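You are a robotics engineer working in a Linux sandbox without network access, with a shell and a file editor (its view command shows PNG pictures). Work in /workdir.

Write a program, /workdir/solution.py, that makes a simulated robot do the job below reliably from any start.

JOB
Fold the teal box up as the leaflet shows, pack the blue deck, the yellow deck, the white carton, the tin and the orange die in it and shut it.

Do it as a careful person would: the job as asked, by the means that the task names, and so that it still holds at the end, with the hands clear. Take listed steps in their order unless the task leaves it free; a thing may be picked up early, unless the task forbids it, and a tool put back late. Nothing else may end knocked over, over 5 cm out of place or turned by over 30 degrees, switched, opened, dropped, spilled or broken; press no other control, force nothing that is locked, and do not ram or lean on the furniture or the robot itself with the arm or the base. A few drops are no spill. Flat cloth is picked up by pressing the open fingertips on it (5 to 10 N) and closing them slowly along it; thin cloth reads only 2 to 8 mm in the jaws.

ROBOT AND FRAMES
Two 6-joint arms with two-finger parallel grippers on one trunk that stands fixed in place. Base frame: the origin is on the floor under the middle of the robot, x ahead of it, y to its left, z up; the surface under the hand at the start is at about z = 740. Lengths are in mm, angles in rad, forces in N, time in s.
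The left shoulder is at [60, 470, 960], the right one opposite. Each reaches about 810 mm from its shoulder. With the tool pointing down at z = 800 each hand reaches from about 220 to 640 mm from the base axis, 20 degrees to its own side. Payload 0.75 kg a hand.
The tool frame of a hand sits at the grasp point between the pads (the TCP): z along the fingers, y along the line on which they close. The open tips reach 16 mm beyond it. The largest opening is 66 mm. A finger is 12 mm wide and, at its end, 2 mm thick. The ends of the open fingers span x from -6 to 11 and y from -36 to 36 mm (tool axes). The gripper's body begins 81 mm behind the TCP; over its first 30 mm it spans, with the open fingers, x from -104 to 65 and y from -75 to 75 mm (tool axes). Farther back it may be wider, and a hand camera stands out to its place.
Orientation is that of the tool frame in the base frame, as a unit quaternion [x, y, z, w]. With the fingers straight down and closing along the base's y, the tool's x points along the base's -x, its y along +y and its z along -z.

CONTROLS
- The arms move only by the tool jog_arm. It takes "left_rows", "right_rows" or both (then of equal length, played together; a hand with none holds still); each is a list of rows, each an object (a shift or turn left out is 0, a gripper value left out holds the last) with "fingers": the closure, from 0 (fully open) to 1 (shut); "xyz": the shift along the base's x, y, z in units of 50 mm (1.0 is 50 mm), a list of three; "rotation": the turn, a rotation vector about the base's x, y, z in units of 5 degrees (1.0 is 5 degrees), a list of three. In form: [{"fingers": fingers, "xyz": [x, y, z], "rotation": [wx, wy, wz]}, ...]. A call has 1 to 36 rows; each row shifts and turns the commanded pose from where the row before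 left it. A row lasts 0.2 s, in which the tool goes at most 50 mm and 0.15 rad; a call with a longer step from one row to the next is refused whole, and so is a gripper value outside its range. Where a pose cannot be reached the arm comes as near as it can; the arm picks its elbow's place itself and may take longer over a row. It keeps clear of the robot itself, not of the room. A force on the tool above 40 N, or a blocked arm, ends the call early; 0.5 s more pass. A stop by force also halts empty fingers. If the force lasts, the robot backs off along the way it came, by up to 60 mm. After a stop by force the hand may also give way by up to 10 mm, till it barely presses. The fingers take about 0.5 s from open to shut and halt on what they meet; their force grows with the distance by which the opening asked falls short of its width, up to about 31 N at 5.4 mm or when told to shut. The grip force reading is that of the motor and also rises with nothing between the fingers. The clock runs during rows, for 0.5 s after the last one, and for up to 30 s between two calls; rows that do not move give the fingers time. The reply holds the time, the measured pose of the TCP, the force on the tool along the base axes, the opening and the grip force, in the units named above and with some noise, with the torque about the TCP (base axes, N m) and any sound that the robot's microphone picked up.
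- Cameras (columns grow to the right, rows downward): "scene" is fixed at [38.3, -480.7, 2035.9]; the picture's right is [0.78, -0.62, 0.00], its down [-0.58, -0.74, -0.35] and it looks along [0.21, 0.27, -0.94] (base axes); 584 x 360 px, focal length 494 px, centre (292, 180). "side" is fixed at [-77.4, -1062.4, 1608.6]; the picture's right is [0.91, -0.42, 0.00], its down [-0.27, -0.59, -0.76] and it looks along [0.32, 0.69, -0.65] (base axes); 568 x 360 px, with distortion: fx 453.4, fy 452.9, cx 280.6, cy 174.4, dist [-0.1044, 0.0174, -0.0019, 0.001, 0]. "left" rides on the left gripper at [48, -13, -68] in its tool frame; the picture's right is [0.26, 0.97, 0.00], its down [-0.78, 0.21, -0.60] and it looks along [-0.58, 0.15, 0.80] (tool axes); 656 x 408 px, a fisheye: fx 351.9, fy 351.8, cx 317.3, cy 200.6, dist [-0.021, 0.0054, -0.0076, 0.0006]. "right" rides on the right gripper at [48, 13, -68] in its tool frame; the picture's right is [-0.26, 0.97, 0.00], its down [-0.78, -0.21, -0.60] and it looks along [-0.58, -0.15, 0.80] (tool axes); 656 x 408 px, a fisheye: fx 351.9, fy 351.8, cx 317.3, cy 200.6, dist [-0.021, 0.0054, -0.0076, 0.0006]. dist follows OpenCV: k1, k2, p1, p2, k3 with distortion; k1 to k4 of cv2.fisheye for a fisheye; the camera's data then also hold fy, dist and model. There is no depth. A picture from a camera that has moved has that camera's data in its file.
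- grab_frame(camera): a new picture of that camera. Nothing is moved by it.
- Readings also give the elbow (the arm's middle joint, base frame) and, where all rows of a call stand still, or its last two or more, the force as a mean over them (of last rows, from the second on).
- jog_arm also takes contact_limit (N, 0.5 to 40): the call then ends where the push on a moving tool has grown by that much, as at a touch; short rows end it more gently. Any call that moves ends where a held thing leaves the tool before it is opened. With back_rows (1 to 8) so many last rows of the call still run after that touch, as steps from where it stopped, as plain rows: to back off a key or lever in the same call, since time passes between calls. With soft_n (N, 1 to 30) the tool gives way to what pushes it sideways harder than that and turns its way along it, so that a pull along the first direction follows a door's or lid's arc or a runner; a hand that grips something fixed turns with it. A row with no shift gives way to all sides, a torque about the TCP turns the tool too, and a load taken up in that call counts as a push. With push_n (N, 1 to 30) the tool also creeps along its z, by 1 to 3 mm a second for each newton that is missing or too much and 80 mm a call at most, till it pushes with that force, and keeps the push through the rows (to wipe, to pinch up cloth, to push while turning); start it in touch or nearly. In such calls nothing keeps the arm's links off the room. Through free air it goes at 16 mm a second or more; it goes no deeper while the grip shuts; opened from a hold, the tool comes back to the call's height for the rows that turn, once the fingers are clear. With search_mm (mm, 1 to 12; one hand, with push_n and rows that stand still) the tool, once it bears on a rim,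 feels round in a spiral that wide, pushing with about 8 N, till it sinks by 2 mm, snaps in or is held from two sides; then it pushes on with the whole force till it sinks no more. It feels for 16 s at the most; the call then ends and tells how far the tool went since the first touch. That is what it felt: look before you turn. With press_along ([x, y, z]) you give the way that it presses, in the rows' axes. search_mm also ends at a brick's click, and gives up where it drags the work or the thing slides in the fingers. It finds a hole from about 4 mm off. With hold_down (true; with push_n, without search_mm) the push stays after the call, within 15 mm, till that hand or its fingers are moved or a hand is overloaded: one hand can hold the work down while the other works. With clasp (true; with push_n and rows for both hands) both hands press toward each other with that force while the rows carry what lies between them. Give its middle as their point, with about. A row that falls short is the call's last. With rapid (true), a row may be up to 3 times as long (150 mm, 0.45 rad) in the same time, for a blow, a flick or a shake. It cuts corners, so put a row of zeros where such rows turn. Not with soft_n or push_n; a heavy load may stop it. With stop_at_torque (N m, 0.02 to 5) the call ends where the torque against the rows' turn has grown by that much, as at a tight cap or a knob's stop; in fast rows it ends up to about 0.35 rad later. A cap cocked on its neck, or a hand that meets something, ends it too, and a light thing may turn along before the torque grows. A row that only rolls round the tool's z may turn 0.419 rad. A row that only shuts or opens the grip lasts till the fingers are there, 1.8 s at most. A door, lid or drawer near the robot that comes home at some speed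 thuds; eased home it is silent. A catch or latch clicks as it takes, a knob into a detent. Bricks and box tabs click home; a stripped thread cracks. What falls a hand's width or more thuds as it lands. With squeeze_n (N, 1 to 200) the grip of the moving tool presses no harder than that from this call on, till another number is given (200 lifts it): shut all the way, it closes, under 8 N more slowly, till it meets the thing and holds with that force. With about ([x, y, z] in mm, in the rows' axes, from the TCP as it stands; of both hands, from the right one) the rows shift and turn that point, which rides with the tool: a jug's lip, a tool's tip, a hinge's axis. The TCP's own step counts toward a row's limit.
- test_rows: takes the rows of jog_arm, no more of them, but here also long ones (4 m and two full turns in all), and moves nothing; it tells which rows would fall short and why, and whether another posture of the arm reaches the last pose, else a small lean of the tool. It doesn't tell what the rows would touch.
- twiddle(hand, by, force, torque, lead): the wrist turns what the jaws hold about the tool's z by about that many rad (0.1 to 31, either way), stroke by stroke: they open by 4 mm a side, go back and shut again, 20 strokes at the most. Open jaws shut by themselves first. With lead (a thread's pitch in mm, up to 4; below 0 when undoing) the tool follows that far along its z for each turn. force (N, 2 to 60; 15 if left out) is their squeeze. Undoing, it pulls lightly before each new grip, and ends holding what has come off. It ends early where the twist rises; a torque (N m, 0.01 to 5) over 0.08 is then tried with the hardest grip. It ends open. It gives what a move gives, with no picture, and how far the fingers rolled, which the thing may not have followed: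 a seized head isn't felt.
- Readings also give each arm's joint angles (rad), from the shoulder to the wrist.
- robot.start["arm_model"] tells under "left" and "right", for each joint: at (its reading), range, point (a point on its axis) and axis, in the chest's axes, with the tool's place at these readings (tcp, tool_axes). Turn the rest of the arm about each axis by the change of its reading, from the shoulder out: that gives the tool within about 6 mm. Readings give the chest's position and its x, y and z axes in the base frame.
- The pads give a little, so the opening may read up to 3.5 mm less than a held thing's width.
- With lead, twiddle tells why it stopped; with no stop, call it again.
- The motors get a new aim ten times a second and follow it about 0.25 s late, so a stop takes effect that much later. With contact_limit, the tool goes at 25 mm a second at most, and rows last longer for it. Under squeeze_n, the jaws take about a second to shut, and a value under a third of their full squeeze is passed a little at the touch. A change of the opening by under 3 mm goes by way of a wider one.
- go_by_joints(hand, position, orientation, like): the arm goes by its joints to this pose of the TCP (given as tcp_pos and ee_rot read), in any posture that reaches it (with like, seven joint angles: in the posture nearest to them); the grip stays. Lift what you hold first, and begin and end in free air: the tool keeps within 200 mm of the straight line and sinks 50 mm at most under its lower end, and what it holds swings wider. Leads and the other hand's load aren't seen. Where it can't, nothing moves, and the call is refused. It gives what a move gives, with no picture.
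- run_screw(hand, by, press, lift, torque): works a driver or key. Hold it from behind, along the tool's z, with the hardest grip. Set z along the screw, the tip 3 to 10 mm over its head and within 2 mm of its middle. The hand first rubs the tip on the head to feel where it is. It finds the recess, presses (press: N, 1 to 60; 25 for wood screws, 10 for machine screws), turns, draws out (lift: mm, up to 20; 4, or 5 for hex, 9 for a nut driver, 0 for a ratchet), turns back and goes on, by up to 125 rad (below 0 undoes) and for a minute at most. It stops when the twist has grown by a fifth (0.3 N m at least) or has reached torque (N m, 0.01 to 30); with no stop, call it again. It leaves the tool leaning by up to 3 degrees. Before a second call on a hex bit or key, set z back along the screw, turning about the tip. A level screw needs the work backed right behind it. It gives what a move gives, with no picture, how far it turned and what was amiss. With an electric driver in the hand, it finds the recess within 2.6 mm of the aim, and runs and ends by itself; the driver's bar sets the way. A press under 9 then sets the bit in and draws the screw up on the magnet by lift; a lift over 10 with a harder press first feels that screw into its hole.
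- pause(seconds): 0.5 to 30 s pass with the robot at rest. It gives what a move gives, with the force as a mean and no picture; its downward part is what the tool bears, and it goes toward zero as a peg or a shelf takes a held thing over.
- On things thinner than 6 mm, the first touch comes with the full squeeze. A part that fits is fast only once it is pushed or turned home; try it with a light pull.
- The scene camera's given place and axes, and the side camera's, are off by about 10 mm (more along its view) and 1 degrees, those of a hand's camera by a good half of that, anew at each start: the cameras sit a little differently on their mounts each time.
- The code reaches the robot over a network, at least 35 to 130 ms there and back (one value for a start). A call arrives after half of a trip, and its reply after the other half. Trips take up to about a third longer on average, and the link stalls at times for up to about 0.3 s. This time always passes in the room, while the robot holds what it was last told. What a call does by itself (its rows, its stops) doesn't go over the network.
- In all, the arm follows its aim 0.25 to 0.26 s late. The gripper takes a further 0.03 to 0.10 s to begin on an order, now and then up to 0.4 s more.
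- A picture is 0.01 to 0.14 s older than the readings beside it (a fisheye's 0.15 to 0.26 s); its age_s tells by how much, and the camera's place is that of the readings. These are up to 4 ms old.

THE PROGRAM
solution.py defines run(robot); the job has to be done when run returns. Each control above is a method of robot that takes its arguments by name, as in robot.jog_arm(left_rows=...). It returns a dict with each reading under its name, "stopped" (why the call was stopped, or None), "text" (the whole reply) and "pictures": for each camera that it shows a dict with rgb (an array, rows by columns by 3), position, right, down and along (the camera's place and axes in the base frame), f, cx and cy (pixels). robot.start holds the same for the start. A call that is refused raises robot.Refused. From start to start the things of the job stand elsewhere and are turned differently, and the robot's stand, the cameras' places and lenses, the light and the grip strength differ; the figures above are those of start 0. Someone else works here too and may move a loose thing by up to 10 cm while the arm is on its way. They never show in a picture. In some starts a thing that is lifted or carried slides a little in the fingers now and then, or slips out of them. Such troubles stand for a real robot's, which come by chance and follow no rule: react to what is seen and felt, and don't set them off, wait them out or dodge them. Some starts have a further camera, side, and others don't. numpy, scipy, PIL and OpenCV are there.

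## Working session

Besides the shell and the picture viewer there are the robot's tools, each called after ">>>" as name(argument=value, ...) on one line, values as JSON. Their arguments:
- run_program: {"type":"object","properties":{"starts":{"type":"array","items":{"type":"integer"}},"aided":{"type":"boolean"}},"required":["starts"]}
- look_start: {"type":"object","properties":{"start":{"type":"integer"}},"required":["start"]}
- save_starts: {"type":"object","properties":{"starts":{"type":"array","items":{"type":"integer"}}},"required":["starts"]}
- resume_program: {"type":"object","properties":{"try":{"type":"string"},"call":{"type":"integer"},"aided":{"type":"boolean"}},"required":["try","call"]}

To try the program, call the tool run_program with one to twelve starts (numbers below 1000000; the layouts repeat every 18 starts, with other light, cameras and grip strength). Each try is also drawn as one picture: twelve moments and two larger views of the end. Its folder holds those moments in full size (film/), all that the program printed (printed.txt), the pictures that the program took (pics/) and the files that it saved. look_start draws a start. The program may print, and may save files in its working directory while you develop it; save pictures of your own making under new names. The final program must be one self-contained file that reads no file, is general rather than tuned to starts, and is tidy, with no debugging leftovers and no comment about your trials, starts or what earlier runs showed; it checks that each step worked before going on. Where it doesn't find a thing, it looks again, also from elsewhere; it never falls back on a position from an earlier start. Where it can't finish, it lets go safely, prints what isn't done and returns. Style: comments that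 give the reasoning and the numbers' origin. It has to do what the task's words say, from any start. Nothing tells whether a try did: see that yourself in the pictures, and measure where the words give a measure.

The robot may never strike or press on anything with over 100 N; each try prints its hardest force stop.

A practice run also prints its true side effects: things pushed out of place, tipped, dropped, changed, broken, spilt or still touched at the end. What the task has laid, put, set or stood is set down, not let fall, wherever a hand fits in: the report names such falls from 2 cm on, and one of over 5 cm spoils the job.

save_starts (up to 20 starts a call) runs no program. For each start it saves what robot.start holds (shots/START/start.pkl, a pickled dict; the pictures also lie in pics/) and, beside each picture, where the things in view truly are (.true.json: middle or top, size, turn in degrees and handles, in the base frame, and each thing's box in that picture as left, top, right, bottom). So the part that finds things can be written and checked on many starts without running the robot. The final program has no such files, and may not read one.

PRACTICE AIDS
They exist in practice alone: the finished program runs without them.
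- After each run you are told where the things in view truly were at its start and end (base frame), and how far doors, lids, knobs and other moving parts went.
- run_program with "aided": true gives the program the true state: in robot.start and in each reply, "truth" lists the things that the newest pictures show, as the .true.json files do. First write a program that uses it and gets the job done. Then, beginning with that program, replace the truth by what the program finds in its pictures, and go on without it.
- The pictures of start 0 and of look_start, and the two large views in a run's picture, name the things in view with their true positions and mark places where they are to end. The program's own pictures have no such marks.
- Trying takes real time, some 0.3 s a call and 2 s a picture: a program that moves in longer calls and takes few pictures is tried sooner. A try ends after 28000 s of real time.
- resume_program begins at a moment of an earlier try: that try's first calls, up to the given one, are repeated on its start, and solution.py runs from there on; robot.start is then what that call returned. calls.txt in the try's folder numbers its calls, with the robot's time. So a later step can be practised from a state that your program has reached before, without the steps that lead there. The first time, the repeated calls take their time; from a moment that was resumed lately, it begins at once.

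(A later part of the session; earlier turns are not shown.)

>>> run_program(starts=[2081,3002,3007,3996,4019,4039,4059,4080,4099,4118,4138,4157], aided=true)

```text
start 2081: the program ran to its end; ended at 1423 s after 480 calls; force stops 2, the hardest at 46 N; side effects: none; picture: runs/079_start2081/film.png
truly, at the start (base frame, mm): teal box middle [341.0, -189.0, 741.0], turned -150.0 degrees; blue deck middle [486.0, 197.0, 758.0], turned -88.0 degrees; teal box inside top [342.0, -191.0, 743.0], turned -150.0 degrees; yellow deck middle [484.0, 101.0, 758.0], turned -95.0 degrees; white carton middle [384.0, 103.0, 762.0], turned -86.0 degrees; tin middle [386.0, 199.0, 761.0], turned -91.0 degrees; orange die middle [295.0, 152.0, 761.0], turned -77.0 degrees; teal box front wall middle [289.0, -100.0, 741.0], turned to -0.0 degrees (shut 90.0, open 0.0); teal box wall top middle [276.0, -78.0, 741.0], turned to -0.0 degrees (shut 90.0, open 0.0); teal box inner wall middle [264.0, -57.0, 741.0], turned to 0.0 degrees (shut 90.0, open 0.0); teal box left front ear middle [390.0, -39.0, 741.0], turned to -0.0 degrees (shut 90.0, open 0.0); teal box left side middle [443.0, -130.0, 741.0], turned to 0.0 degrees (shut 90.0, open 0.0); teal box right front ear middle [186.0, -158.0, 741.0], turned to -0.0 degrees (shut 90.0, open 0.0); teal box right side middle [239.0, -249.0, 741.0], turned to 0.0 degrees (shut 90.0, open 0.0); teal box back wall middle [393.0, -278.0, 741.0], turned to -0.0 degrees (shut 90.0, open 0.0); red parts board middle [390.0, 151.0, 744.0], turned -91.0 degrees
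truly, at the end (base frame, mm): teal box middle [348.0, -58.0, 741.0], turned 180.0 degrees; blue deck middle [385.0, -98.0, 752.0], turned -178.0 degrees; teal box inside top [348.0, -60.0, 743.0], turned 180.0 degrees; yellow deck middle [315.0, -98.0, 752.0], turned 179.0 degrees; white carton middle [398.0, -33.0, 756.0], turned 180.0 degrees; orange die middle [351.0, -36.0, 755.0], turned -89.0 degrees; yellow t-shirt middle [656.0, -634.0, 776.0]; blue wash tub middle [648.0, -638.0, 762.0], turned 90.0 degrees
truly, parts that move: teal box front wall turns from 90 (shut) to 0 (open) degrees: -0 at the start, -0 to 91.4 on the way, 89.4 at the end; teal box wall top turns from 90 (shut) to 0 (open) degrees: -0 at the start, -0 to 97.6 on the way, 81.1 at the end; teal box inner wall turns from 90 (shut) to 0 (open) degrees: 0 at the start, 0 to 109.4 on the way, 97.9 at the end; teal box left front ear turns from 90 (shut) to 0 (open) degrees: -0 at the start, -9.9 to 117.1 on the way, 89.5 at the end; teal box left side turns from 90 (shut) to 0 (open) degrees: 0 at the start, 0 to 140.8 on the way, 89.6 at the end; teal box right front ear turns from 90 (shut) to 0 (open) degrees: -0 at the start, -6.7 to 139.5 on the way, 89.5 at the end; teal box right side turns from 90 (shut) to 0 (open) degrees: 0 at the start, 0 to 139.1 on the way, 89.6 at the end; teal box back wall turns from 90 (shut) to 0 (open) degrees: -0 at the start, -1.1 to 90.6 on the way, 87.3 at the end

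start 3002: the program ran to its end; ended at 1216 s after 417 calls; force stops 1, the hardest at 40 N; side effects: none; picture: runs/079_start3002/film.png
truly, at the start (base frame, mm): teal box middle [361.0, -93.0, 741.0], turned 158.0 degrees; blue deck middle [501.0, 298.0, 758.0], turned -88.0 degrees; teal box inside top [360.0, -94.0, 743.0], turned 158.0 degrees; yellow deck middle [498.0, 202.0, 758.0], turned -95.0 degrees; white carton middle [398.0, 204.0, 762.0], turned -86.0 degrees; tin middle [401.0, 300.0, 761.0], turned -91.0 degrees; orange die middle [310.0, 255.0, 761.0], turned -77.0 degrees; teal box front wall middle [399.0, 3.0, 741.0], turned to -0.0 degrees (shut 90.0, open 0.0); teal box wall top middle [409.0, 26.0, 741.0], turned to -0.0 degrees (shut 90.0, open 0.0); teal box right front ear middle [291.0, 49.0, 741.0], turned to -0.0 degrees (shut 90.0, open 0.0); teal box inner wall middle [418.0, 49.0, 741.0], turned to 0.0 degrees (shut 90.0, open 0.0); red parts board middle [404.0, 252.0, 744.0], turned -91.0 degrees; teal box right side middle [251.0, -49.0, 741.0], turned to 0.0 degrees (shut 90.0, open 0.0); teal box left front ear middle [510.0, -39.0, 741.0], turned to -0.0 degrees (shut 90.0, open 0.0); teal box left side middle [470.0, -137.0, 741.0], turned to 0.0 degrees (shut 90.0, open 0.0); teal box back wall middle [322.0, -189.0, 741.0], turned to -0.0 degrees (shut 90.0, open 0.0)
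truly, at the end (base frame, mm): teal box middle [348.0, -69.0, 741.0], turned -180.0 degrees; blue deck middle [389.0, -107.0, 752.0], turned 180.0 degrees; teal box inside top [348.0, -70.0, 743.0], turned -180.0 degrees; yellow deck middle [319.0, -104.0, 752.0], turned 179.0 degrees; white carton middle [402.0, -34.0, 756.0], turned -180.0 degrees; tin middle [303.0, -41.0, 755.0], turned -119.0 degrees; orange die middle [353.0, -44.0, 755.0], turned -90.0 degrees; red t-shirt middle [640.0, 474.0, 776.0]; red parts board middle [404.0, 252.0, 744.0], turned -91.0 degrees; yellow t-shirt middle [671.0, -537.0, 776.0]; white wash tub middle [648.0, 478.0, 762.0], turned 90.0 degrees; blue wash tub middle [667.0, -541.0, 762.0], turned 86.0 degrees
truly, parts that move: teal box front wall turns from 90 (shut) to 0 (open) degrees: -0 at the start, -0 to 91.5 on the way, 89.4 at the end; teal box wall top turns from 90 (shut) to 0 (open) degrees: -0 at the start, -0.1 to 97 on the way, 81.1 at the end; teal box right front ear turns from 90 (shut) to 0 (open) degrees: -0 at the start, -9.3 to 138.4 on the way, 89.5 at the end; teal box inner wall turns from 90 (shut) to 0 (open) degrees: 0 at the start, 0 to 109.7 on the way, 97.8 at the end; teal box right side turns from 90 (shut) to 0 (open) degrees: 0 at the start, 0 to 140.5 on the way, 89.6 at the end; teal box left front ear turns from 90 (shut) to 0 (open) degrees: -0 at the start, -10.3 to 134.6 on the way, 89.5 at the end; teal box left side turns from 90 (shut) to 0 (open) degrees: 0 at the start, 0 to 141 on the way, 89.6 at the end; teal box back wall turns from 90 (shut) to 0 (open) degrees: -0 at the start, -1.3 to 90.8 on the way, 87.3 at the end

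start 3007: the program ran to its end; ended at 1268 s after 438 calls; force stops 5, the hardest at 41 N; side effects: none; picture: runs/079_start3007/film.png
truly, at the start (base frame, mm): teal box middle [392.0, -216.0, 741.0], turned 156.0 degrees; blue deck middle [422.0, 71.0, 758.0], turned -176.0 degrees; teal box inside top [391.0, -218.0, 743.0], turned 156.0 degrees; yellow deck middle [326.0, 68.0, 758.0], turned 177.0 degrees; white carton middle [324.0, 168.0, 762.0], turned -174.0 degrees; tin middle [420.0, 171.0, 761.0], turned -179.0 degrees; orange die middle [370.0, 259.0, 761.0], turned -165.0 degrees; red parts board middle [372.0, 164.0, 744.0], turned -179.0 degrees; teal box right front ear middle [327.0, -72.0, 741.0], turned to -0.0 degrees (shut 90.0, open 0.0); teal box right side middle [284.0, -168.0, 741.0], turned to 0.0 degrees (shut 90.0, open 0.0); teal box front wall middle [434.0, -122.0, 741.0], turned to -0.0 degrees (shut 90.0, open 0.0); teal box wall top middle [444.0, -99.0, 741.0], turned to -0.0 degrees (shut 90.0, open 0.0); teal box inner wall middle [454.0, -77.0, 741.0], turned to 0.0 degrees (shut 90.0, open 0.0); teal box right back ear middle [242.0, -262.0, 741.0], turned to 0.0 degrees (shut 90.0, open 0.0); teal box back wall middle [349.0, -311.0, 741.0], turned to -0.0 degrees (shut 90.0, open 0.0); teal box left front ear middle [542.0, -169.0, 741.0], turned to -0.0 degrees (shut 90.0, open 0.0)
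truly, at the end (base frame, mm): teal box middle [356.0, -90.0, 741.0], turned -179.0 degrees; blue deck middle [394.0, -127.0, 752.0], turned -179.0 degrees; teal box inside top [356.0, -92.0, 743.0], turned -179.0 degrees; yellow deck middle [322.0, -127.0, 752.0], turned -179.0 degrees; white carton middle [408.0, -60.0, 756.0], turned -180.0 degrees; tin middle [312.0, -61.0, 755.0], turned 152.0 degrees; orange die middle [361.0, -68.0, 755.0], turned -179.0 degrees
truly, parts that move: teal box right front ear turns from 90 (shut) to 0 (open) degrees: -0 at the start, -7.8 to 135.6 on the way, 89.5 at the end; teal box right side turns from 90 (shut) to 0 (open) degrees: 0 at the start, 0 to 138.7 on the way, 89.6 at the end; teal box front wall turns from 90 (shut) to 0 (open) degrees: -0 at the start, -0 to 91.4 on the way, 89.4 at the end; teal box wall top turns from 90 (shut) to 0 (open) degrees: -0 at the start, -0 to 97.1 on the way, 82.3 at the end; teal box inner wall turns from 90 (shut) to 0 (open) degrees: 0 at the start, 0 to 108.8 on the way, 96.7 at the end; teal box right back ear turns from 90 (shut) to 0 (open) degrees: 0 at the start, -7.8 to 152.3 on the way, 89.7 at the end; teal box back wall turns from 90 (shut) to 0 (open) degrees: -0 at the start, -1 to 90.8 on the way, 87.4 at the end; teal box left front ear turns from 90 (shut) to 0 (open) degrees: -0 at the start, -7.5 to 127.6 on the way, 89.5 at the end

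start 3996: the program ran to its end; ended at 1360 s after 483 calls; force stops 0; side effects: none; picture: runs/079_start3996/film.png
truly, at the start (base frame, mm): teal box middle [360.0, -231.0, 741.0], turned -180.0 degrees; blue deck middle [529.0, 149.0, 758.0], turned -88.0 degrees; teal box inside top [360.0, -233.0, 743.0], turned -180.0 degrees; yellow deck middle [528.0, 53.0, 758.0], turned -95.0 degrees; white carton middle [428.0, 54.0, 762.0], turned -86.0 degrees; tin middle [429.0, 150.0, 761.0], turned -91.0 degrees; orange die middle [338.0, 103.0, 761.0], turned -77.0 degrees; teal box front wall middle [360.0, -128.0, 741.0], turned to -0.0 degrees (shut 90.0, open 0.0); teal box wall top middle [360.0, -103.0, 741.0], turned to -0.0 degrees (shut 90.0, open 0.0); teal box left side middle [478.0, -231.0, 741.0], turned to 0.0 degrees (shut 90.0, open 0.0); teal box right side middle [242.0, -232.0, 741.0], turned to 0.0 degrees (shut 90.0, open 0.0); teal box back wall middle [360.0, -335.0, 741.0], turned to -0.0 degrees (shut 90.0, open 0.0); teal box inner wall middle [360.0, -79.0, 741.0], turned to 0.0 degrees (shut 90.0, open 0.0); teal box left front ear middle [478.0, -126.0, 741.0], turned to -0.0 degrees (shut 90.0, open 0.0); teal box right front ear middle [242.0, -126.0, 741.0], turned to -0.0 degrees (shut 90.0, open 0.0); teal box left back ear middle [478.0, -334.0, 741.0], turned to 0.0 degrees (shut 90.0, open 0.0)
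truly, at the end (base frame, mm): teal box middle [341.0, -110.0, 741.0], turned -179.0 degrees; blue deck middle [383.0, -149.0, 752.0], turned -179.0 degrees; teal box inside top [341.0, -111.0, 743.0], turned -179.0 degrees; yellow deck middle [309.0, -150.0, 752.0], turned 180.0 degrees; white carton middle [394.0, -79.0, 756.0], turned 180.0 degrees; tin middle [296.0, -81.0, 755.0], turned -120.0 degrees; orange die middle [345.0, -86.0, 755.0], turned -90.0 degrees
truly, parts that move: teal box front wall turns from 90 (shut) to 0 (open) degrees: -0 at the start, -0 to 91.4 on the way, 89.4 at the end; teal box wall top turns from 90 (shut) to 0 (open) degrees: -0 at the start, -0 to 97 on the way, 82.7 at the end; teal box left side turns from 90 (shut) to 0 (open) degrees: 0 at the start, 0 to 141.2 on the way, 89.6 at the end; teal box right side turns from 90 (shut) to 0 (open) degrees: 0 at the start, 0 to 139.4 on the way, 89.6 at the end; teal box back wall turns from 90 (shut) to 0 (open) degrees: -0 at the start, -1.3 to 90.6 on the way, 87.4 at the end; teal box inner wall turns from 90 (shut) to 0 (open) degrees: 0 at the start, 0 to 108.8 on the way, 96.3 at the end; teal box left front ear turns from 90 (shut) to 0 (open) degrees: -0 at the start, -10.6 to 124.2 on the way, 89.5 at the end; teal box right front ear turns from 90 (shut) to 0 (open) degrees: -0 at the start, -9.2 to 137.9 on the way, 89.5 at the end

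start 4019: the program ran to its end; ended at 1565 s after 538 calls; force stops 1, the hardest at 40 N; side effects: none; picture: runs/079_start4019/film.png
truly, at the start (base frame, mm): teal box middle [368.0, -314.0, 741.0], turned -178.0 degrees; blue deck middle [468.0, -48.0, 758.0], turned -175.0 degrees; teal box inside top [368.0, -316.0, 743.0], turned -178.0 degrees; yellow deck middle [372.0, -52.0, 758.0], turned 178.0 degrees; white carton middle [368.0, 48.0, 762.0], turned -173.0 degrees; tin middle [464.0, 52.0, 761.0], turned -178.0 degrees; orange die middle [412.0, 140.0, 761.0], turned -164.0 degrees; red parts board middle [416.0, 45.0, 744.0], turned -178.0 degrees; teal box left side middle [486.0, -309.0, 741.0], turned to 0.0 degrees (shut 90.0, open 0.0); teal box front wall middle [364.0, -211.0, 741.0], turned to -0.0 degrees (shut 90.0, open 0.0); teal box back wall middle [372.0, -417.0, 741.0], turned to -0.0 degrees (shut 90.0, open 0.0); teal box wall top middle [363.0, -186.0, 741.0], turned to -0.0 degrees (shut 90.0, open 0.0); teal box right side middle [250.0, -319.0, 741.0], turned to 0.0 degrees (shut 90.0, open 0.0); teal box left front ear middle [481.0, -204.0, 741.0], turned to -0.0 degrees (shut 90.0, open 0.0); teal box left back ear middle [490.0, -412.0, 741.0], turned to 0.0 degrees (shut 90.0, open 0.0); teal box inner wall middle [362.0, -162.0, 741.0], turned to 0.0 degrees (shut 90.0, open 0.0)
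truly, at the end (base frame, mm): teal box middle [352.0, -202.0, 741.0], turned -180.0 degrees; blue deck middle [391.0, -242.0, 752.0], turned 180.0 degrees; teal box inside top [352.0, -204.0, 743.0], turned -180.0 degrees; yellow deck middle [321.0, -238.0, 752.0], turned -179.0 degrees; white carton middle [405.0, -175.0, 756.0], turned 178.0 degrees; tin middle [304.0, -175.0, 755.0], turned 148.0 degrees; orange die middle [356.0, -174.0, 755.0], turned -179.0 degrees; teal box back wall middle [352.0, -285.0, 763.0], turned to 87.1 degrees (shut 90.0, open 0.0); teal box right back ear middle [280.0, -281.0, 763.0], turned to 89.3 degrees (shut 90.0, open 0.0); teal box left back ear middle [424.0, -280.0, 763.0], turned to 89.3 degrees (shut 90.0, open 0.0); teal box lid middle [352.0, -209.0, 783.0], turned to 94.1 degrees (shut 90.0, open 0.0); teal box right lid wing middle [259.0, -207.0, 766.0], turned to 88.7 degrees (shut 90.0, open 0.0); teal box right side middle [255.0, -203.0, 763.0], turned to 89.8 degrees (shut 90.0, open 0.0)
truly, parts that move: teal box left side turns from 90 (shut) to 0 (open) degrees: 0 at the start, 0 to 140.4 on the way, 89.4 at the end; teal box front wall turns from 90 (shut) to 0 (open) degrees: -0 at the start, -0 to 91.4 on the way, 89.4 at the end; teal box back wall turns from 90 (shut) to 0 (open) degrees: -0 at the start, -0.8 to 90.7 on the way, 87.1 at the end; teal box wall top turns from 90 (shut) to 0 (open) degrees: -0 at the start, -0.1 to 97.2 on the way, 82.1 at the end; teal box right side turns from 90 (shut) to 0 (open) degrees: 0 at the start, 0 to 139.7 on the way, 89.8 at the end; teal box left front ear turns from 90 (shut) to 0 (open) degrees: -0 at the start, -9.1 to 123.3 on the way, 89.5 at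 the end; teal box left back ear turns from 90 (shut) to 0 (open) degrees: 0 at the start, -9.4 to 150 on the way, 89.3 at the end; teal box inner wall turns from 90 (shut) to 0 (open) degrees: 0 at the start, 0 to 109.4 on the way, 96.9 at the end

start 4039: the program ran to its end; ended at 1283 s after 443 calls; force stops 1, the hardest at 40 N; side effects: none; picture: runs/079_start4039/film.png
truly, at the start (base frame, mm): teal box middle [459.0, -159.0, 741.0], turned -173.0 degrees; blue deck middle [506.0, 202.0, 758.0], turned -86.0 degrees; teal box inside top [459.0, -161.0, 743.0], turned -173.0 degrees; yellow deck middle [507.0, 106.0, 758.0], turned -93.0 degrees; white carton middle [407.0, 104.0, 762.0], turned -84.0 degrees; tin middle [406.0, 200.0, 761.0], turned -89.0 degrees; orange die middle [316.0, 151.0, 761.0], turned -75.0 degrees; red parts board middle [411.0, 153.0, 744.0], turned -89.0 degrees; teal box right front ear middle [330.0, -68.0, 741.0], turned to -0.0 degrees (shut 90.0, open 0.0); teal box right side middle [342.0, -173.0, 741.0], turned to 0.0 degrees (shut 90.0, open 0.0); teal box inner wall middle [441.0, -8.0, 741.0], turned to 0.0 degrees (shut 90.0, open 0.0); red t-shirt middle [640.0, 374.0, 776.0]; teal box front wall middle [447.0, -56.0, 741.0], turned to -0.0 degrees (shut 90.0, open 0.0); teal box wall top middle [444.0, -32.0, 741.0], turned to -0.0 degrees (shut 90.0, open 0.0); white wash tub middle [648.0, 378.0, 762.0], turned 90.0 degrees; teal box right back ear middle [354.0, -275.0, 741.0], turned to 0.0 degrees (shut 90.0, open 0.0)
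truly, at the end (base frame, mm): teal box middle [347.0, -53.0, 741.0], turned -179.0 degrees; blue deck middle [388.0, -92.0, 752.0], turned -180.0 degrees; teal box inside top [347.0, -55.0, 743.0], turned -179.0 degrees; yellow deck middle [315.0, -90.0, 752.0], turned -180.0 degrees; white carton middle [398.0, -23.0, 756.0], turned -179.0 degrees; orange die middle [351.0, -29.0, 755.0], turned -89.0 degrees; yellow t-shirt middle [656.0, -634.0, 776.0]; blue wash tub middle [648.0, -638.0, 762.0], turned 90.0 degrees
truly, parts that move: teal box right front ear turns from 90 (shut) to 0 (open) degrees: -0 at the start, -7.5 to 137.1 on the way, 89.5 at the end; teal box right side turns from 90 (shut) to 0 (open) degrees: 0 at the start, 0 to 139.3 on the way, 89.5 at the end; teal box inner wall turns from 90 (shut) to 0 (open) degrees: 0 at the start, 0 to 109.1 on the way, 96.6 at the end; teal box front wall turns from 90 (shut) to 0 (open) degrees: -0 at the start, -0 to 91.5 on the way, 89.4 at the end; teal box wall top turns from 90 (shut) to 0 (open) degrees: -0 at the start, -0 to 97.6 on the way, 82.4 at the end; teal box right back ear turns from 90 (shut) to 0 (open) degrees: 0 at the start, -7.5 to 154.4 on the way, 90.1 at the end; teal box right lid wing turns from 90 (shut) to 0 (open) degrees: 0 at the start, -0.4 to 159.5 on the way, 91.8 at the end; teal box lid flap turns from 90 (shut) to 0 (open) degrees: 0 at the start, -9.6 to 122.8 on the way, 85.5 at the end

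start 4059: the program ran to its end; ended at 1255 s after 431 calls; force stops 1, the hardest at 40 N; side effects: none; picture: runs/079_start4059/film.png
truly, at the start (base frame, mm): teal box middle [399.0, -183.0, 741.0], turned -162.0 degrees; blue deck middle [493.0, 206.0, 758.0], turned -87.0 degrees; teal box inside top [399.0, -184.0, 743.0], turned -162.0 degrees; yellow deck middle [493.0, 110.0, 758.0], turned -94.0 degrees; white carton middle [393.0, 110.0, 762.0], turned -85.0 degrees; tin middle [393.0, 206.0, 761.0], turned -90.0 degrees; orange die middle [303.0, 158.0, 761.0], turned -76.0 degrees; teal box right front ear middle [255.0, -118.0, 741.0], turned to -0.0 degrees (shut 90.0, open 0.0); teal box inner wall middle [353.0, -37.0, 741.0], turned to 0.0 degrees (shut 90.0, open 0.0); teal box wall top middle [360.0, -60.0, 741.0], turned to -0.0 degrees (shut 90.0, open 0.0); teal box front wall middle [368.0, -84.0, 741.0], turned to -0.0 degrees (shut 90.0, open 0.0); red parts board middle [398.0, 158.0, 744.0], turned -90.0 degrees; teal box right side middle [286.0, -218.0, 741.0], turned to 0.0 degrees (shut 90.0, open 0.0); teal box left front ear middle [480.0, -47.0, 741.0], turned to -0.0 degrees (shut 90.0, open 0.0); teal box left side middle [512.0, -147.0, 741.0], turned to 0.0 degrees (shut 90.0, open 0.0); teal box right back ear middle [317.0, -316.0, 741.0], turned to 0.0 degrees (shut 90.0, open 0.0)
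truly, at the end (base frame, mm): teal box middle [344.0, -54.0, 741.0], turned -180.0 degrees; blue deck middle [384.0, -94.0, 752.0], turned -179.0 degrees; teal box inside top [344.0, -56.0, 743.0], turned -180.0 degrees; yellow deck middle [311.0, -92.0, 752.0], turned -179.0 degrees; white carton middle [394.0, -22.0, 756.0], turned -180.0 degrees; tin middle [298.0, -28.0, 755.0], turned -119.0 degrees; orange die middle [346.0, -26.0, 755.0], turned -90.0 degrees; yellow t-shirt middle [656.0, -634.0, 776.0]; blue wash tub middle [648.0, -638.0, 762.0], turned 90.0 degrees
truly, parts that move: teal box right front ear turns from 90 (shut) to 0 (open) degrees: -0 at the start, -8.9 to 137 on the way, 89.5 at the end; teal box inner wall turns from 90 (shut) to 0 (open) degrees: 0 at the start, 0 to 108.7 on the way, 96.7 at the end; teal box wall top turns from 90 (shut) to 0 (open) degrees: -0 at the start, -0 to 97.1 on the way, 82.3 at the end; teal box front wall turns from 90 (shut) to 0 (open) degrees: -0 at the start, -0 to 91.4 on the way, 89.4 at the end; teal box right side turns from 90 (shut) to 0 (open) degrees: 0 at the start, 0 to 138.9 on the way, 89.6 at the end; teal box left front ear turns from 90 (shut) to 0 (open) degrees: -0 at the start, -8 to 122.8 on the way, 89.5 at the end; teal box left side turns from 90 (shut) to 0 (open) degrees: 0 at the start, 0 to 140 on the way, 89.6 at the end; teal box right back ear turns from 90 (shut) to 0 (open) degrees: 0 at the start, -8.9 to 153.4 on the way, 89.9 at the end

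start 4080: the program ran to its end; ended at 1301 s after 441 calls; force stops 0; side effects: none; picture: runs/079_start4080/film.png
truly, at the start (base frame, mm): teal box middle [396.0, -99.0, 741.0], turned 171.0 degrees; blue deck middle [479.0, 252.0, 758.0], turned -84.0 degrees; teal box inside top [396.0, -101.0, 743.0], turned 171.0 degrees; yellow deck middle [485.0, 157.0, 758.0], turned -91.0 degrees; white carton middle [385.0, 151.0, 762.0], turned -82.0 degrees; tin middle [379.0, 247.0, 761.0], turned -87.0 degrees; orange die middle [292.0, 193.0, 761.0], turned -73.0 degrees; teal box right side middle [279.0, -81.0, 741.0], turned to 0.0 degrees (shut 90.0, open 0.0); teal box front wall middle [411.0, 3.0, 741.0], turned to -0.0 degrees (shut 90.0, open 0.0); teal box right front ear middle [295.0, 23.0, 741.0], turned to -0.0 degrees (shut 90.0, open 0.0); teal box wall top middle [415.0, 28.0, 741.0], turned to -0.0 degrees (shut 90.0, open 0.0); teal box back wall middle [381.0, -201.0, 741.0], turned to -0.0 degrees (shut 90.0, open 0.0); teal box right back ear middle [264.0, -183.0, 741.0], turned to 0.0 degrees (shut 90.0, open 0.0); teal box inner wall middle [419.0, 52.0, 741.0], turned to 0.0 degrees (shut 90.0, open 0.0); teal box left side middle [513.0, -116.0, 741.0], turned to 0.0 degrees (shut 90.0, open 0.0); teal box left front ear middle [528.0, -12.0, 741.0], turned to -0.0 degrees (shut 90.0, open 0.0)
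truly, at the end (base frame, mm): teal box middle [357.0, -57.0, 741.0], turned 180.0 degrees; blue deck middle [397.0, -96.0, 752.0], turned 180.0 degrees; teal box inside top [357.0, -59.0, 743.0], turned 180.0 degrees; yellow deck middle [326.0, -93.0, 752.0], turned 180.0 degrees; white carton middle [408.0, -21.0, 756.0], turned 180.0 degrees; tin middle [312.0, -28.0, 755.0], turned -119.0 degrees; orange die middle [360.0, -31.0, 755.0], turned -90.0 degrees; yellow t-shirt middle [662.0, -587.0, 776.0]; blue wash tub middle [654.0, -590.0, 762.0], turned 89.0 degrees; red t-shirt middle [640.0, 424.0, 776.0]; white wash tub middle [648.0, 428.0, 762.0], turned 90.0 degrees
truly, parts that move: teal box right side turns from 90 (shut) to 0 (open) degrees: 0 at the start, 0 to 139.4 on the way, 89.6 at the end; teal box front wall turns from 90 (shut) to 0 (open) degrees: -0 at the start, -0 to 91.5 on the way, 89.4 at the end; teal box right front ear turns from 90 (shut) to 0 (open) degrees: -0 at the start, -8.3 to 138.6 on the way, 89.5 at the end; teal box wall top turns from 90 (shut) to 0 (open) degrees: -0 at the start, -0 to 95.1 on the way, 80.5 at the end; teal box back wall turns from 90 (shut) to 0 (open) degrees: -0 at the start, -1.6 to 90.8 on the way, 87.8 at the end; teal box right back ear turns from 90 (shut) to 0 (open) degrees: 0 at the start, -8.3 to 154.6 on the way, 90.1 at the end; teal box inner wall turns from 90 (shut) to 0 (open) degrees: 0 at the start, 0 to 108.9 on the way, 98.4 at the end; teal box left side turns from 90 (shut) to 0 (open) degrees: 0 at the start, 0 to 140.3 on the way, 89.6 at the end

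start 4099: the program ran to its end; ended at 1300 s after 446 calls; force stops 0; side effects: none; picture: runs/079_start4099/film.png
truly, at the start (base frame, mm): teal box middle [342.0, -179.0, 741.0], turned -155.0 degrees; blue deck middle [495.0, 199.0, 758.0], turned -87.0 degrees; teal box inside top [342.0, -181.0, 743.0], turned -155.0 degrees; yellow deck middle [495.0, 103.0, 758.0], turned -94.0 degrees; white carton middle [395.0, 103.0, 762.0], turned -85.0 degrees; tin middle [395.0, 199.0, 761.0], turned -90.0 degrees; orange die middle [305.0, 151.0, 761.0], turned -76.0 degrees; teal box front wall middle [297.0, -86.0, 741.0], turned to -0.0 degrees (shut 90.0, open 0.0); teal box wall top middle [287.0, -64.0, 741.0], turned to -0.0 degrees (shut 90.0, open 0.0); teal box inner wall middle [276.0, -42.0, 741.0], turned to 0.0 degrees (shut 90.0, open 0.0); red parts board middle [400.0, 151.0, 744.0], turned -90.0 degrees; teal box left front ear middle [403.0, -34.0, 741.0], turned to -0.0 degrees (shut 90.0, open 0.0); teal box left side middle [448.0, -129.0, 741.0], turned to 0.0 degrees (shut 90.0, open 0.0); teal box right front ear middle [190.0, -135.0, 741.0], turned to -0.0 degrees (shut 90.0, open 0.0); teal box right side middle [235.0, -230.0, 741.0], turned to 0.0 degrees (shut 90.0, open 0.0); red t-shirt middle [640.0, 374.0, 776.0]
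truly, at the end (base frame, mm): teal box middle [353.0, -56.0, 741.0], turned -179.0 degrees; blue deck middle [391.0, -95.0, 752.0], turned -178.0 degrees; teal box inside top [353.0, -58.0, 743.0], turned -179.0 degrees; yellow deck middle [321.0, -94.0, 752.0], turned -179.0 degrees; white carton middle [403.0, -29.0, 756.0], turned -180.0 degrees; tin middle [307.0, -27.0, 755.0], turned -118.0 degrees; orange die middle [355.0, -30.0, 755.0], turned -90.0 degrees; yellow t-shirt middle [656.0, -634.0, 776.0]; blue wash tub middle [648.0, -638.0, 762.0], turned 90.0 degrees
truly, parts that move: teal box front wall turns from 90 (shut) to 0 (open) degrees: -0 at the start, -0.1 to 91.5 on the way, 89.4 at the end; teal box wall top turns from 90 (shut) to 0 (open) degrees: -0 at the start, -0 to 93.1 on the way, 78.8 at the end; teal box inner wall turns from 90 (shut) to 0 (open) degrees: 0 at the start, 0 to 109.7 on the way, 100 at the end; teal box left front ear turns from 90 (shut) to 0 (open) degrees: -0 at the start, -10.2 to 133.8 on the way, 89.5 at the end; teal box left side turns from 90 (shut) to 0 (open) degrees: 0 at the start, 0 to 141 on the way, 89.6 at the end; teal box right front ear turns from 90 (shut) to 0 (open) degrees: -0 at the start, -7.1 to 137.8 on the way, 89.5 at the end; teal box right side turns from 90 (shut) to 0 (open) degrees: 0 at the start, 0 to 139.4 on the way, 89.6 at the end; teal box right lid wing turns from 90 (shut) to 0 (open) degrees: 0 at the start, 0 to 164.9 on the way, 91.9 at the end

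start 4118: the program ran to its end; ended at 1271 s after 439 calls; force stops 0; side effects: none; picture: runs/079_start4118/film.png
truly, at the start (base frame, mm): teal box middle [361.0, -93.0, 741.0], turned 158.0 degrees; blue deck middle [501.0, 298.0, 758.0], turned -88.0 degrees; teal box inside top [360.0, -94.0, 743.0], turned 158.0 degrees; yellow deck middle [498.0, 202.0, 758.0], turned -95.0 degrees; white carton middle [398.0, 204.0, 762.0], turned -86.0 degrees; tin middle [401.0, 300.0, 761.0], turned -91.0 degrees; orange die middle [310.0, 255.0, 761.0], turned -77.0 degrees; teal box front wall middle [399.0, 3.0, 741.0], turned to -0.0 degrees (shut 90.0, open 0.0); teal box wall top middle [409.0, 26.0, 741.0], turned to -0.0 degrees (shut 90.0, open 0.0); teal box right front ear middle [291.0, 49.0, 741.0], turned to -0.0 degrees (shut 90.0, open 0.0); teal box inner wall middle [418.0, 49.0, 741.0], turned to 0.0 degrees (shut 90.0, open 0.0); teal box right side middle [251.0, -49.0, 741.0], turned to 0.0 degrees (shut 90.0, open 0.0); red parts board middle [404.0, 252.0, 744.0], turned -91.0 degrees; teal box left front ear middle [510.0, -39.0, 741.0], turned to -0.0 degrees (shut 90.0, open 0.0); teal box left side middle [470.0, -137.0, 741.0], turned to 0.0 degrees (shut 90.0, open 0.0); teal box back wall middle [322.0, -189.0, 741.0], turned to -0.0 degrees (shut 90.0, open 0.0)
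truly, at the end (base frame, mm): teal box middle [343.0, -64.0, 741.0], turned 180.0 degrees; blue deck middle [384.0, -104.0, 752.0], turned 179.0 degrees; teal box inside top [343.0, -66.0, 743.0], turned 180.0 degrees; yellow deck middle [313.0, -102.0, 752.0], turned 179.0 degrees; white carton middle [396.0, -31.0, 756.0], turned -178.0 degrees; tin middle [300.0, -40.0, 755.0], turned -121.0 degrees; orange die middle [349.0, -40.0, 755.0], turned -90.0 degrees; red t-shirt middle [640.0, 474.0, 776.0]; red parts board middle [405.0, 252.0, 744.0], turned -91.0 degrees; yellow t-shirt middle [672.0, -537.0, 776.0]; white wash tub middle [648.0, 478.0, 762.0], turned 90.0 degrees; blue wash tub middle [671.0, -542.0, 762.0], turned 85.0 degrees
truly, parts that move: teal box front wall turns from 90 (shut) to 0 (open) degrees: -0 at the start, -0 to 91.5 on the way, 89.4 at the end; teal box wall top turns from 90 (shut) to 0 (open) degrees: -0 at the start, -0.1 to 97.3 on the way, 80.1 at the end; teal box right front ear turns from 90 (shut) to 0 (open) degrees: -0 at the start, -6 to 139.2 on the way, 89.5 at the end; teal box inner wall turns from 90 (shut) to 0 (open) degrees: 0 at the start, 0 to 109.2 on the way, 98.8 at the end; teal box right side turns from 90 (shut) to 0 (open) degrees: 0 at the start, 0 to 138.6 on the way, 89.4 at the end; teal box left front ear turns from 90 (shut) to 0 (open) degrees: -0 at the start, -7.5 to 131.9 on the way, 89.5 at the end; teal box left side turns from 90 (shut) to 0 (open) degrees: 0 at the start, 0 to 139.7 on the way, 89.4 at the end; teal box back wall turns from 90 (shut) to 0 (open) degrees: -0 at the start, -1 to 90.7 on the way, 89.9 at the end

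start 4138: the program ran to its end; ended at 1170 s after 410 calls; force stops 1, the hardest at 40 N; side effects: none; picture: runs/079_start4138/film.png
truly, at the start (base frame, mm): teal box middle [492.0, -250.0, 741.0], turned -160.0 degrees; blue deck middle [593.0, 156.0, 758.0], turned -87.0 degrees; teal box inside top [493.0, -251.0, 743.0], turned -160.0 degrees; yellow deck middle [593.0, 60.0, 758.0], turned -94.0 degrees; white carton middle [493.0, 60.0, 762.0], turned -85.0 degrees; tin middle [493.0, 156.0, 761.0], turned -90.0 degrees; orange die middle [403.0, 108.0, 761.0], turned -76.0 degrees; teal box right front ear middle [345.0, -191.0, 741.0], turned to -0.0 degrees (shut 90.0, open 0.0); teal box inner wall middle [440.0, -106.0, 741.0], turned to 0.0 degrees (shut 90.0, open 0.0); teal box wall top middle [449.0, -129.0, 741.0], turned to -0.0 degrees (shut 90.0, open 0.0); teal box front wall middle [457.0, -152.0, 741.0], turned to -0.0 degrees (shut 90.0, open 0.0); teal box right side middle [381.0, -290.0, 741.0], turned to 0.0 degrees (shut 90.0, open 0.0); teal box left front ear middle [567.0, -110.0, 741.0], turned to -0.0 degrees (shut 90.0, open 0.0); teal box right back ear middle [416.0, -386.0, 741.0], turned to 0.0 degrees (shut 90.0, open 0.0); teal box left side middle [603.0, -209.0, 741.0], turned to 0.0 degrees (shut 90.0, open 0.0); teal box back wall middle [527.0, -347.0, 741.0], turned to -0.0 degrees (shut 90.0, open 0.0)
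truly, at the end (base frame, mm): teal box middle [349.0, -107.0, 741.0], turned -178.0 degrees; blue deck middle [396.0, -150.0, 752.0], turned -177.0 degrees; teal box inside top [349.0, -109.0, 743.0], turned -178.0 degrees; yellow deck middle [331.0, -129.0, 752.0], turned 176.0 degrees; white carton middle [403.0, -69.0, 756.0], turned 179.0 degrees; tin middle [295.0, -70.0, 763.0], turned -122.0 degrees; orange die middle [354.0, -81.0, 755.0], turned -89.0 degrees; teal box lid flap middle [356.0, -342.0, 879.0], turned to 56.3 degrees (shut 90.0, open 0.0); teal box lid middle [354.0, -284.0, 814.0], turned to 1.8 degrees (shut 90.0, open 0.0); teal box right lid wing middle [261.0, -278.0, 829.0], turned to 86.9 degrees (shut 90.0, open 0.0); teal box left lid wing middle [446.0, -273.0, 829.0], turned to 91.2 degrees (shut 90.0, open 0.0); teal box wall top middle [347.0, -29.0, 785.0], turned to 81.7 degrees (shut 90.0, open 0.0); teal box front wall middle [347.0, -26.0, 763.0], turned to 89.4 degrees (shut 90.0, open 0.0); teal box back wall middle [352.0, -206.0, 754.0], turned to 36.4 degrees (shut 90.0, open 0.0); teal box inner wall middle [347.0, -33.0, 764.0], turned to 97.2 degrees (shut 90.0, open 0.0); teal box right front ear middle [278.0, -31.0, 763.0], turned to 89.5 degrees (shut 90.0, open 0.0)
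truly, parts that move: teal box right front ear turns from 90 (shut) to 0 (open) degrees: -0 at the start, -10 to 134.2 on the way, 89.5 at the end; teal box inner wall turns from 90 (shut) to 0 (open) degrees: 0 at the start, 0 to 108.3 on the way, 97.2 at the end; teal box wall top turns from 90 (shut) to 0 (open) degrees: -0 at the start, -0.1 to 97.6 on the way, 81.7 at the end; teal box front wall turns from 90 (shut) to 0 (open) degrees: -0 at the start, -0 to 91.4 on the way, 89.4 at the end; teal box right side turns from 90 (shut) to 0 (open) degrees: 0 at the start, 0 to 139.7 on the way, 89.2 at the end; teal box left front ear turns from 90 (shut) to 0 (open) degrees: -0 at the start, -9.3 to 123.4 on the way, 89.7 at the end; teal box right back ear turns from 90 (shut) to 0 (open) degrees: 0 at the start, -10 to 154.3 on the way, 90.7 at the end; teal box left side turns from 90 (shut) to 0 (open) degrees: 0 at the start, 0 to 140.5 on the way, 88.5 at the end
FAILED shut the left hand can't reach its work

start 4157: the program ran to its end; ended at 1254 s after 434 calls; force stops 1, the hardest at 40 N; side effects: none; picture: runs/079_start4157/film.png
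truly, at the start (base frame, mm): teal box middle [326.0, -163.0, 741.0], turned 176.0 degrees; blue deck middle [493.0, 206.0, 758.0], turned -87.0 degrees; teal box inside top [326.0, -165.0, 743.0], turned 176.0 degrees; yellow deck middle [493.0, 110.0, 758.0], turned -94.0 degrees; white carton middle [393.0, 110.0, 762.0], turned -85.0 degrees; tin middle [393.0, 206.0, 761.0], turned -90.0 degrees; orange die middle [303.0, 158.0, 761.0], turned -76.0 degrees; teal box left side middle [444.0, -172.0, 741.0], turned to 0.0 degrees (shut 90.0, open 0.0); teal box front wall middle [333.0, -60.0, 741.0], turned to -0.0 degrees (shut 90.0, open 0.0); teal box left front ear middle [451.0, -67.0, 741.0], turned to -0.0 degrees (shut 90.0, open 0.0); teal box left back ear middle [436.0, -274.0, 741.0], turned to 0.0 degrees (shut 90.0, open 0.0); teal box back wall middle [318.0, -266.0, 741.0], turned to -0.0 degrees (shut 90.0, open 0.0); teal box wall top middle [335.0, -36.0, 741.0], turned to -0.0 degrees (shut 90.0, open 0.0); teal box inner wall middle [337.0, -11.0, 741.0], turned to 0.0 degrees (shut 90.0, open 0.0); teal box right side middle [208.0, -155.0, 741.0], turned to 0.0 degrees (shut 90.0, open 0.0); red parts board middle [398.0, 158.0, 744.0], turned -90.0 degrees
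truly, at the end (base frame, mm): teal box middle [340.0, -59.0, 741.0], turned -180.0 degrees; blue deck middle [378.0, -99.0, 752.0], turned 179.0 degrees; teal box inside top [340.0, -61.0, 743.0], turned -180.0 degrees; yellow deck middle [308.0, -96.0, 752.0], turned 180.0 degrees; white carton middle [390.0, -30.0, 756.0], turned -180.0 degrees; tin middle [295.0, -32.0, 755.0], turned -120.0 degrees; orange die middle [343.0, -36.0, 755.0], turned -89.0 degrees; yellow t-shirt middle [656.0, -634.0, 776.0]; blue wash tub middle [648.0, -638.0, 762.0], turned 90.0 degrees
truly, parts that move: teal box left side turns from 90 (shut) to 0 (open) degrees: 0 at the start, 0 to 140.6 on the way, 89.3 at the end; teal box front wall turns from 90 (shut) to 0 (open) degrees: -0 at the start, -0 to 91.4 on the way, 89.4 at the end; teal box left front ear turns from 90 (shut) to 0 (open) degrees: -0 at the start, -9.4 to 124.5 on the way, 89.5 at the end; teal box left back ear turns from 90 (shut) to 0 (open) degrees: 0 at the start, -9.6 to 152.2 on the way, 89.7 at the end; teal box back wall turns from 90 (shut) to 0 (open) degrees: -0 at the start, -1.5 to 90.7 on the way, 90.2 at the end; teal box wall top turns from 90 (shut) to 0 (open) degrees: -0 at the start, -0 to 97.9 on the way, 81 at the end; teal box inner wall turns from 90 (shut) to 0 (open) degrees: 0 at the start, 0 to 108.8 on the way, 97.9 at the end; teal box right side turns from 90 (shut) to 0 (open) degrees: 0 at the start, 0 to 139.4 on the way, 89.3 at the end
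```

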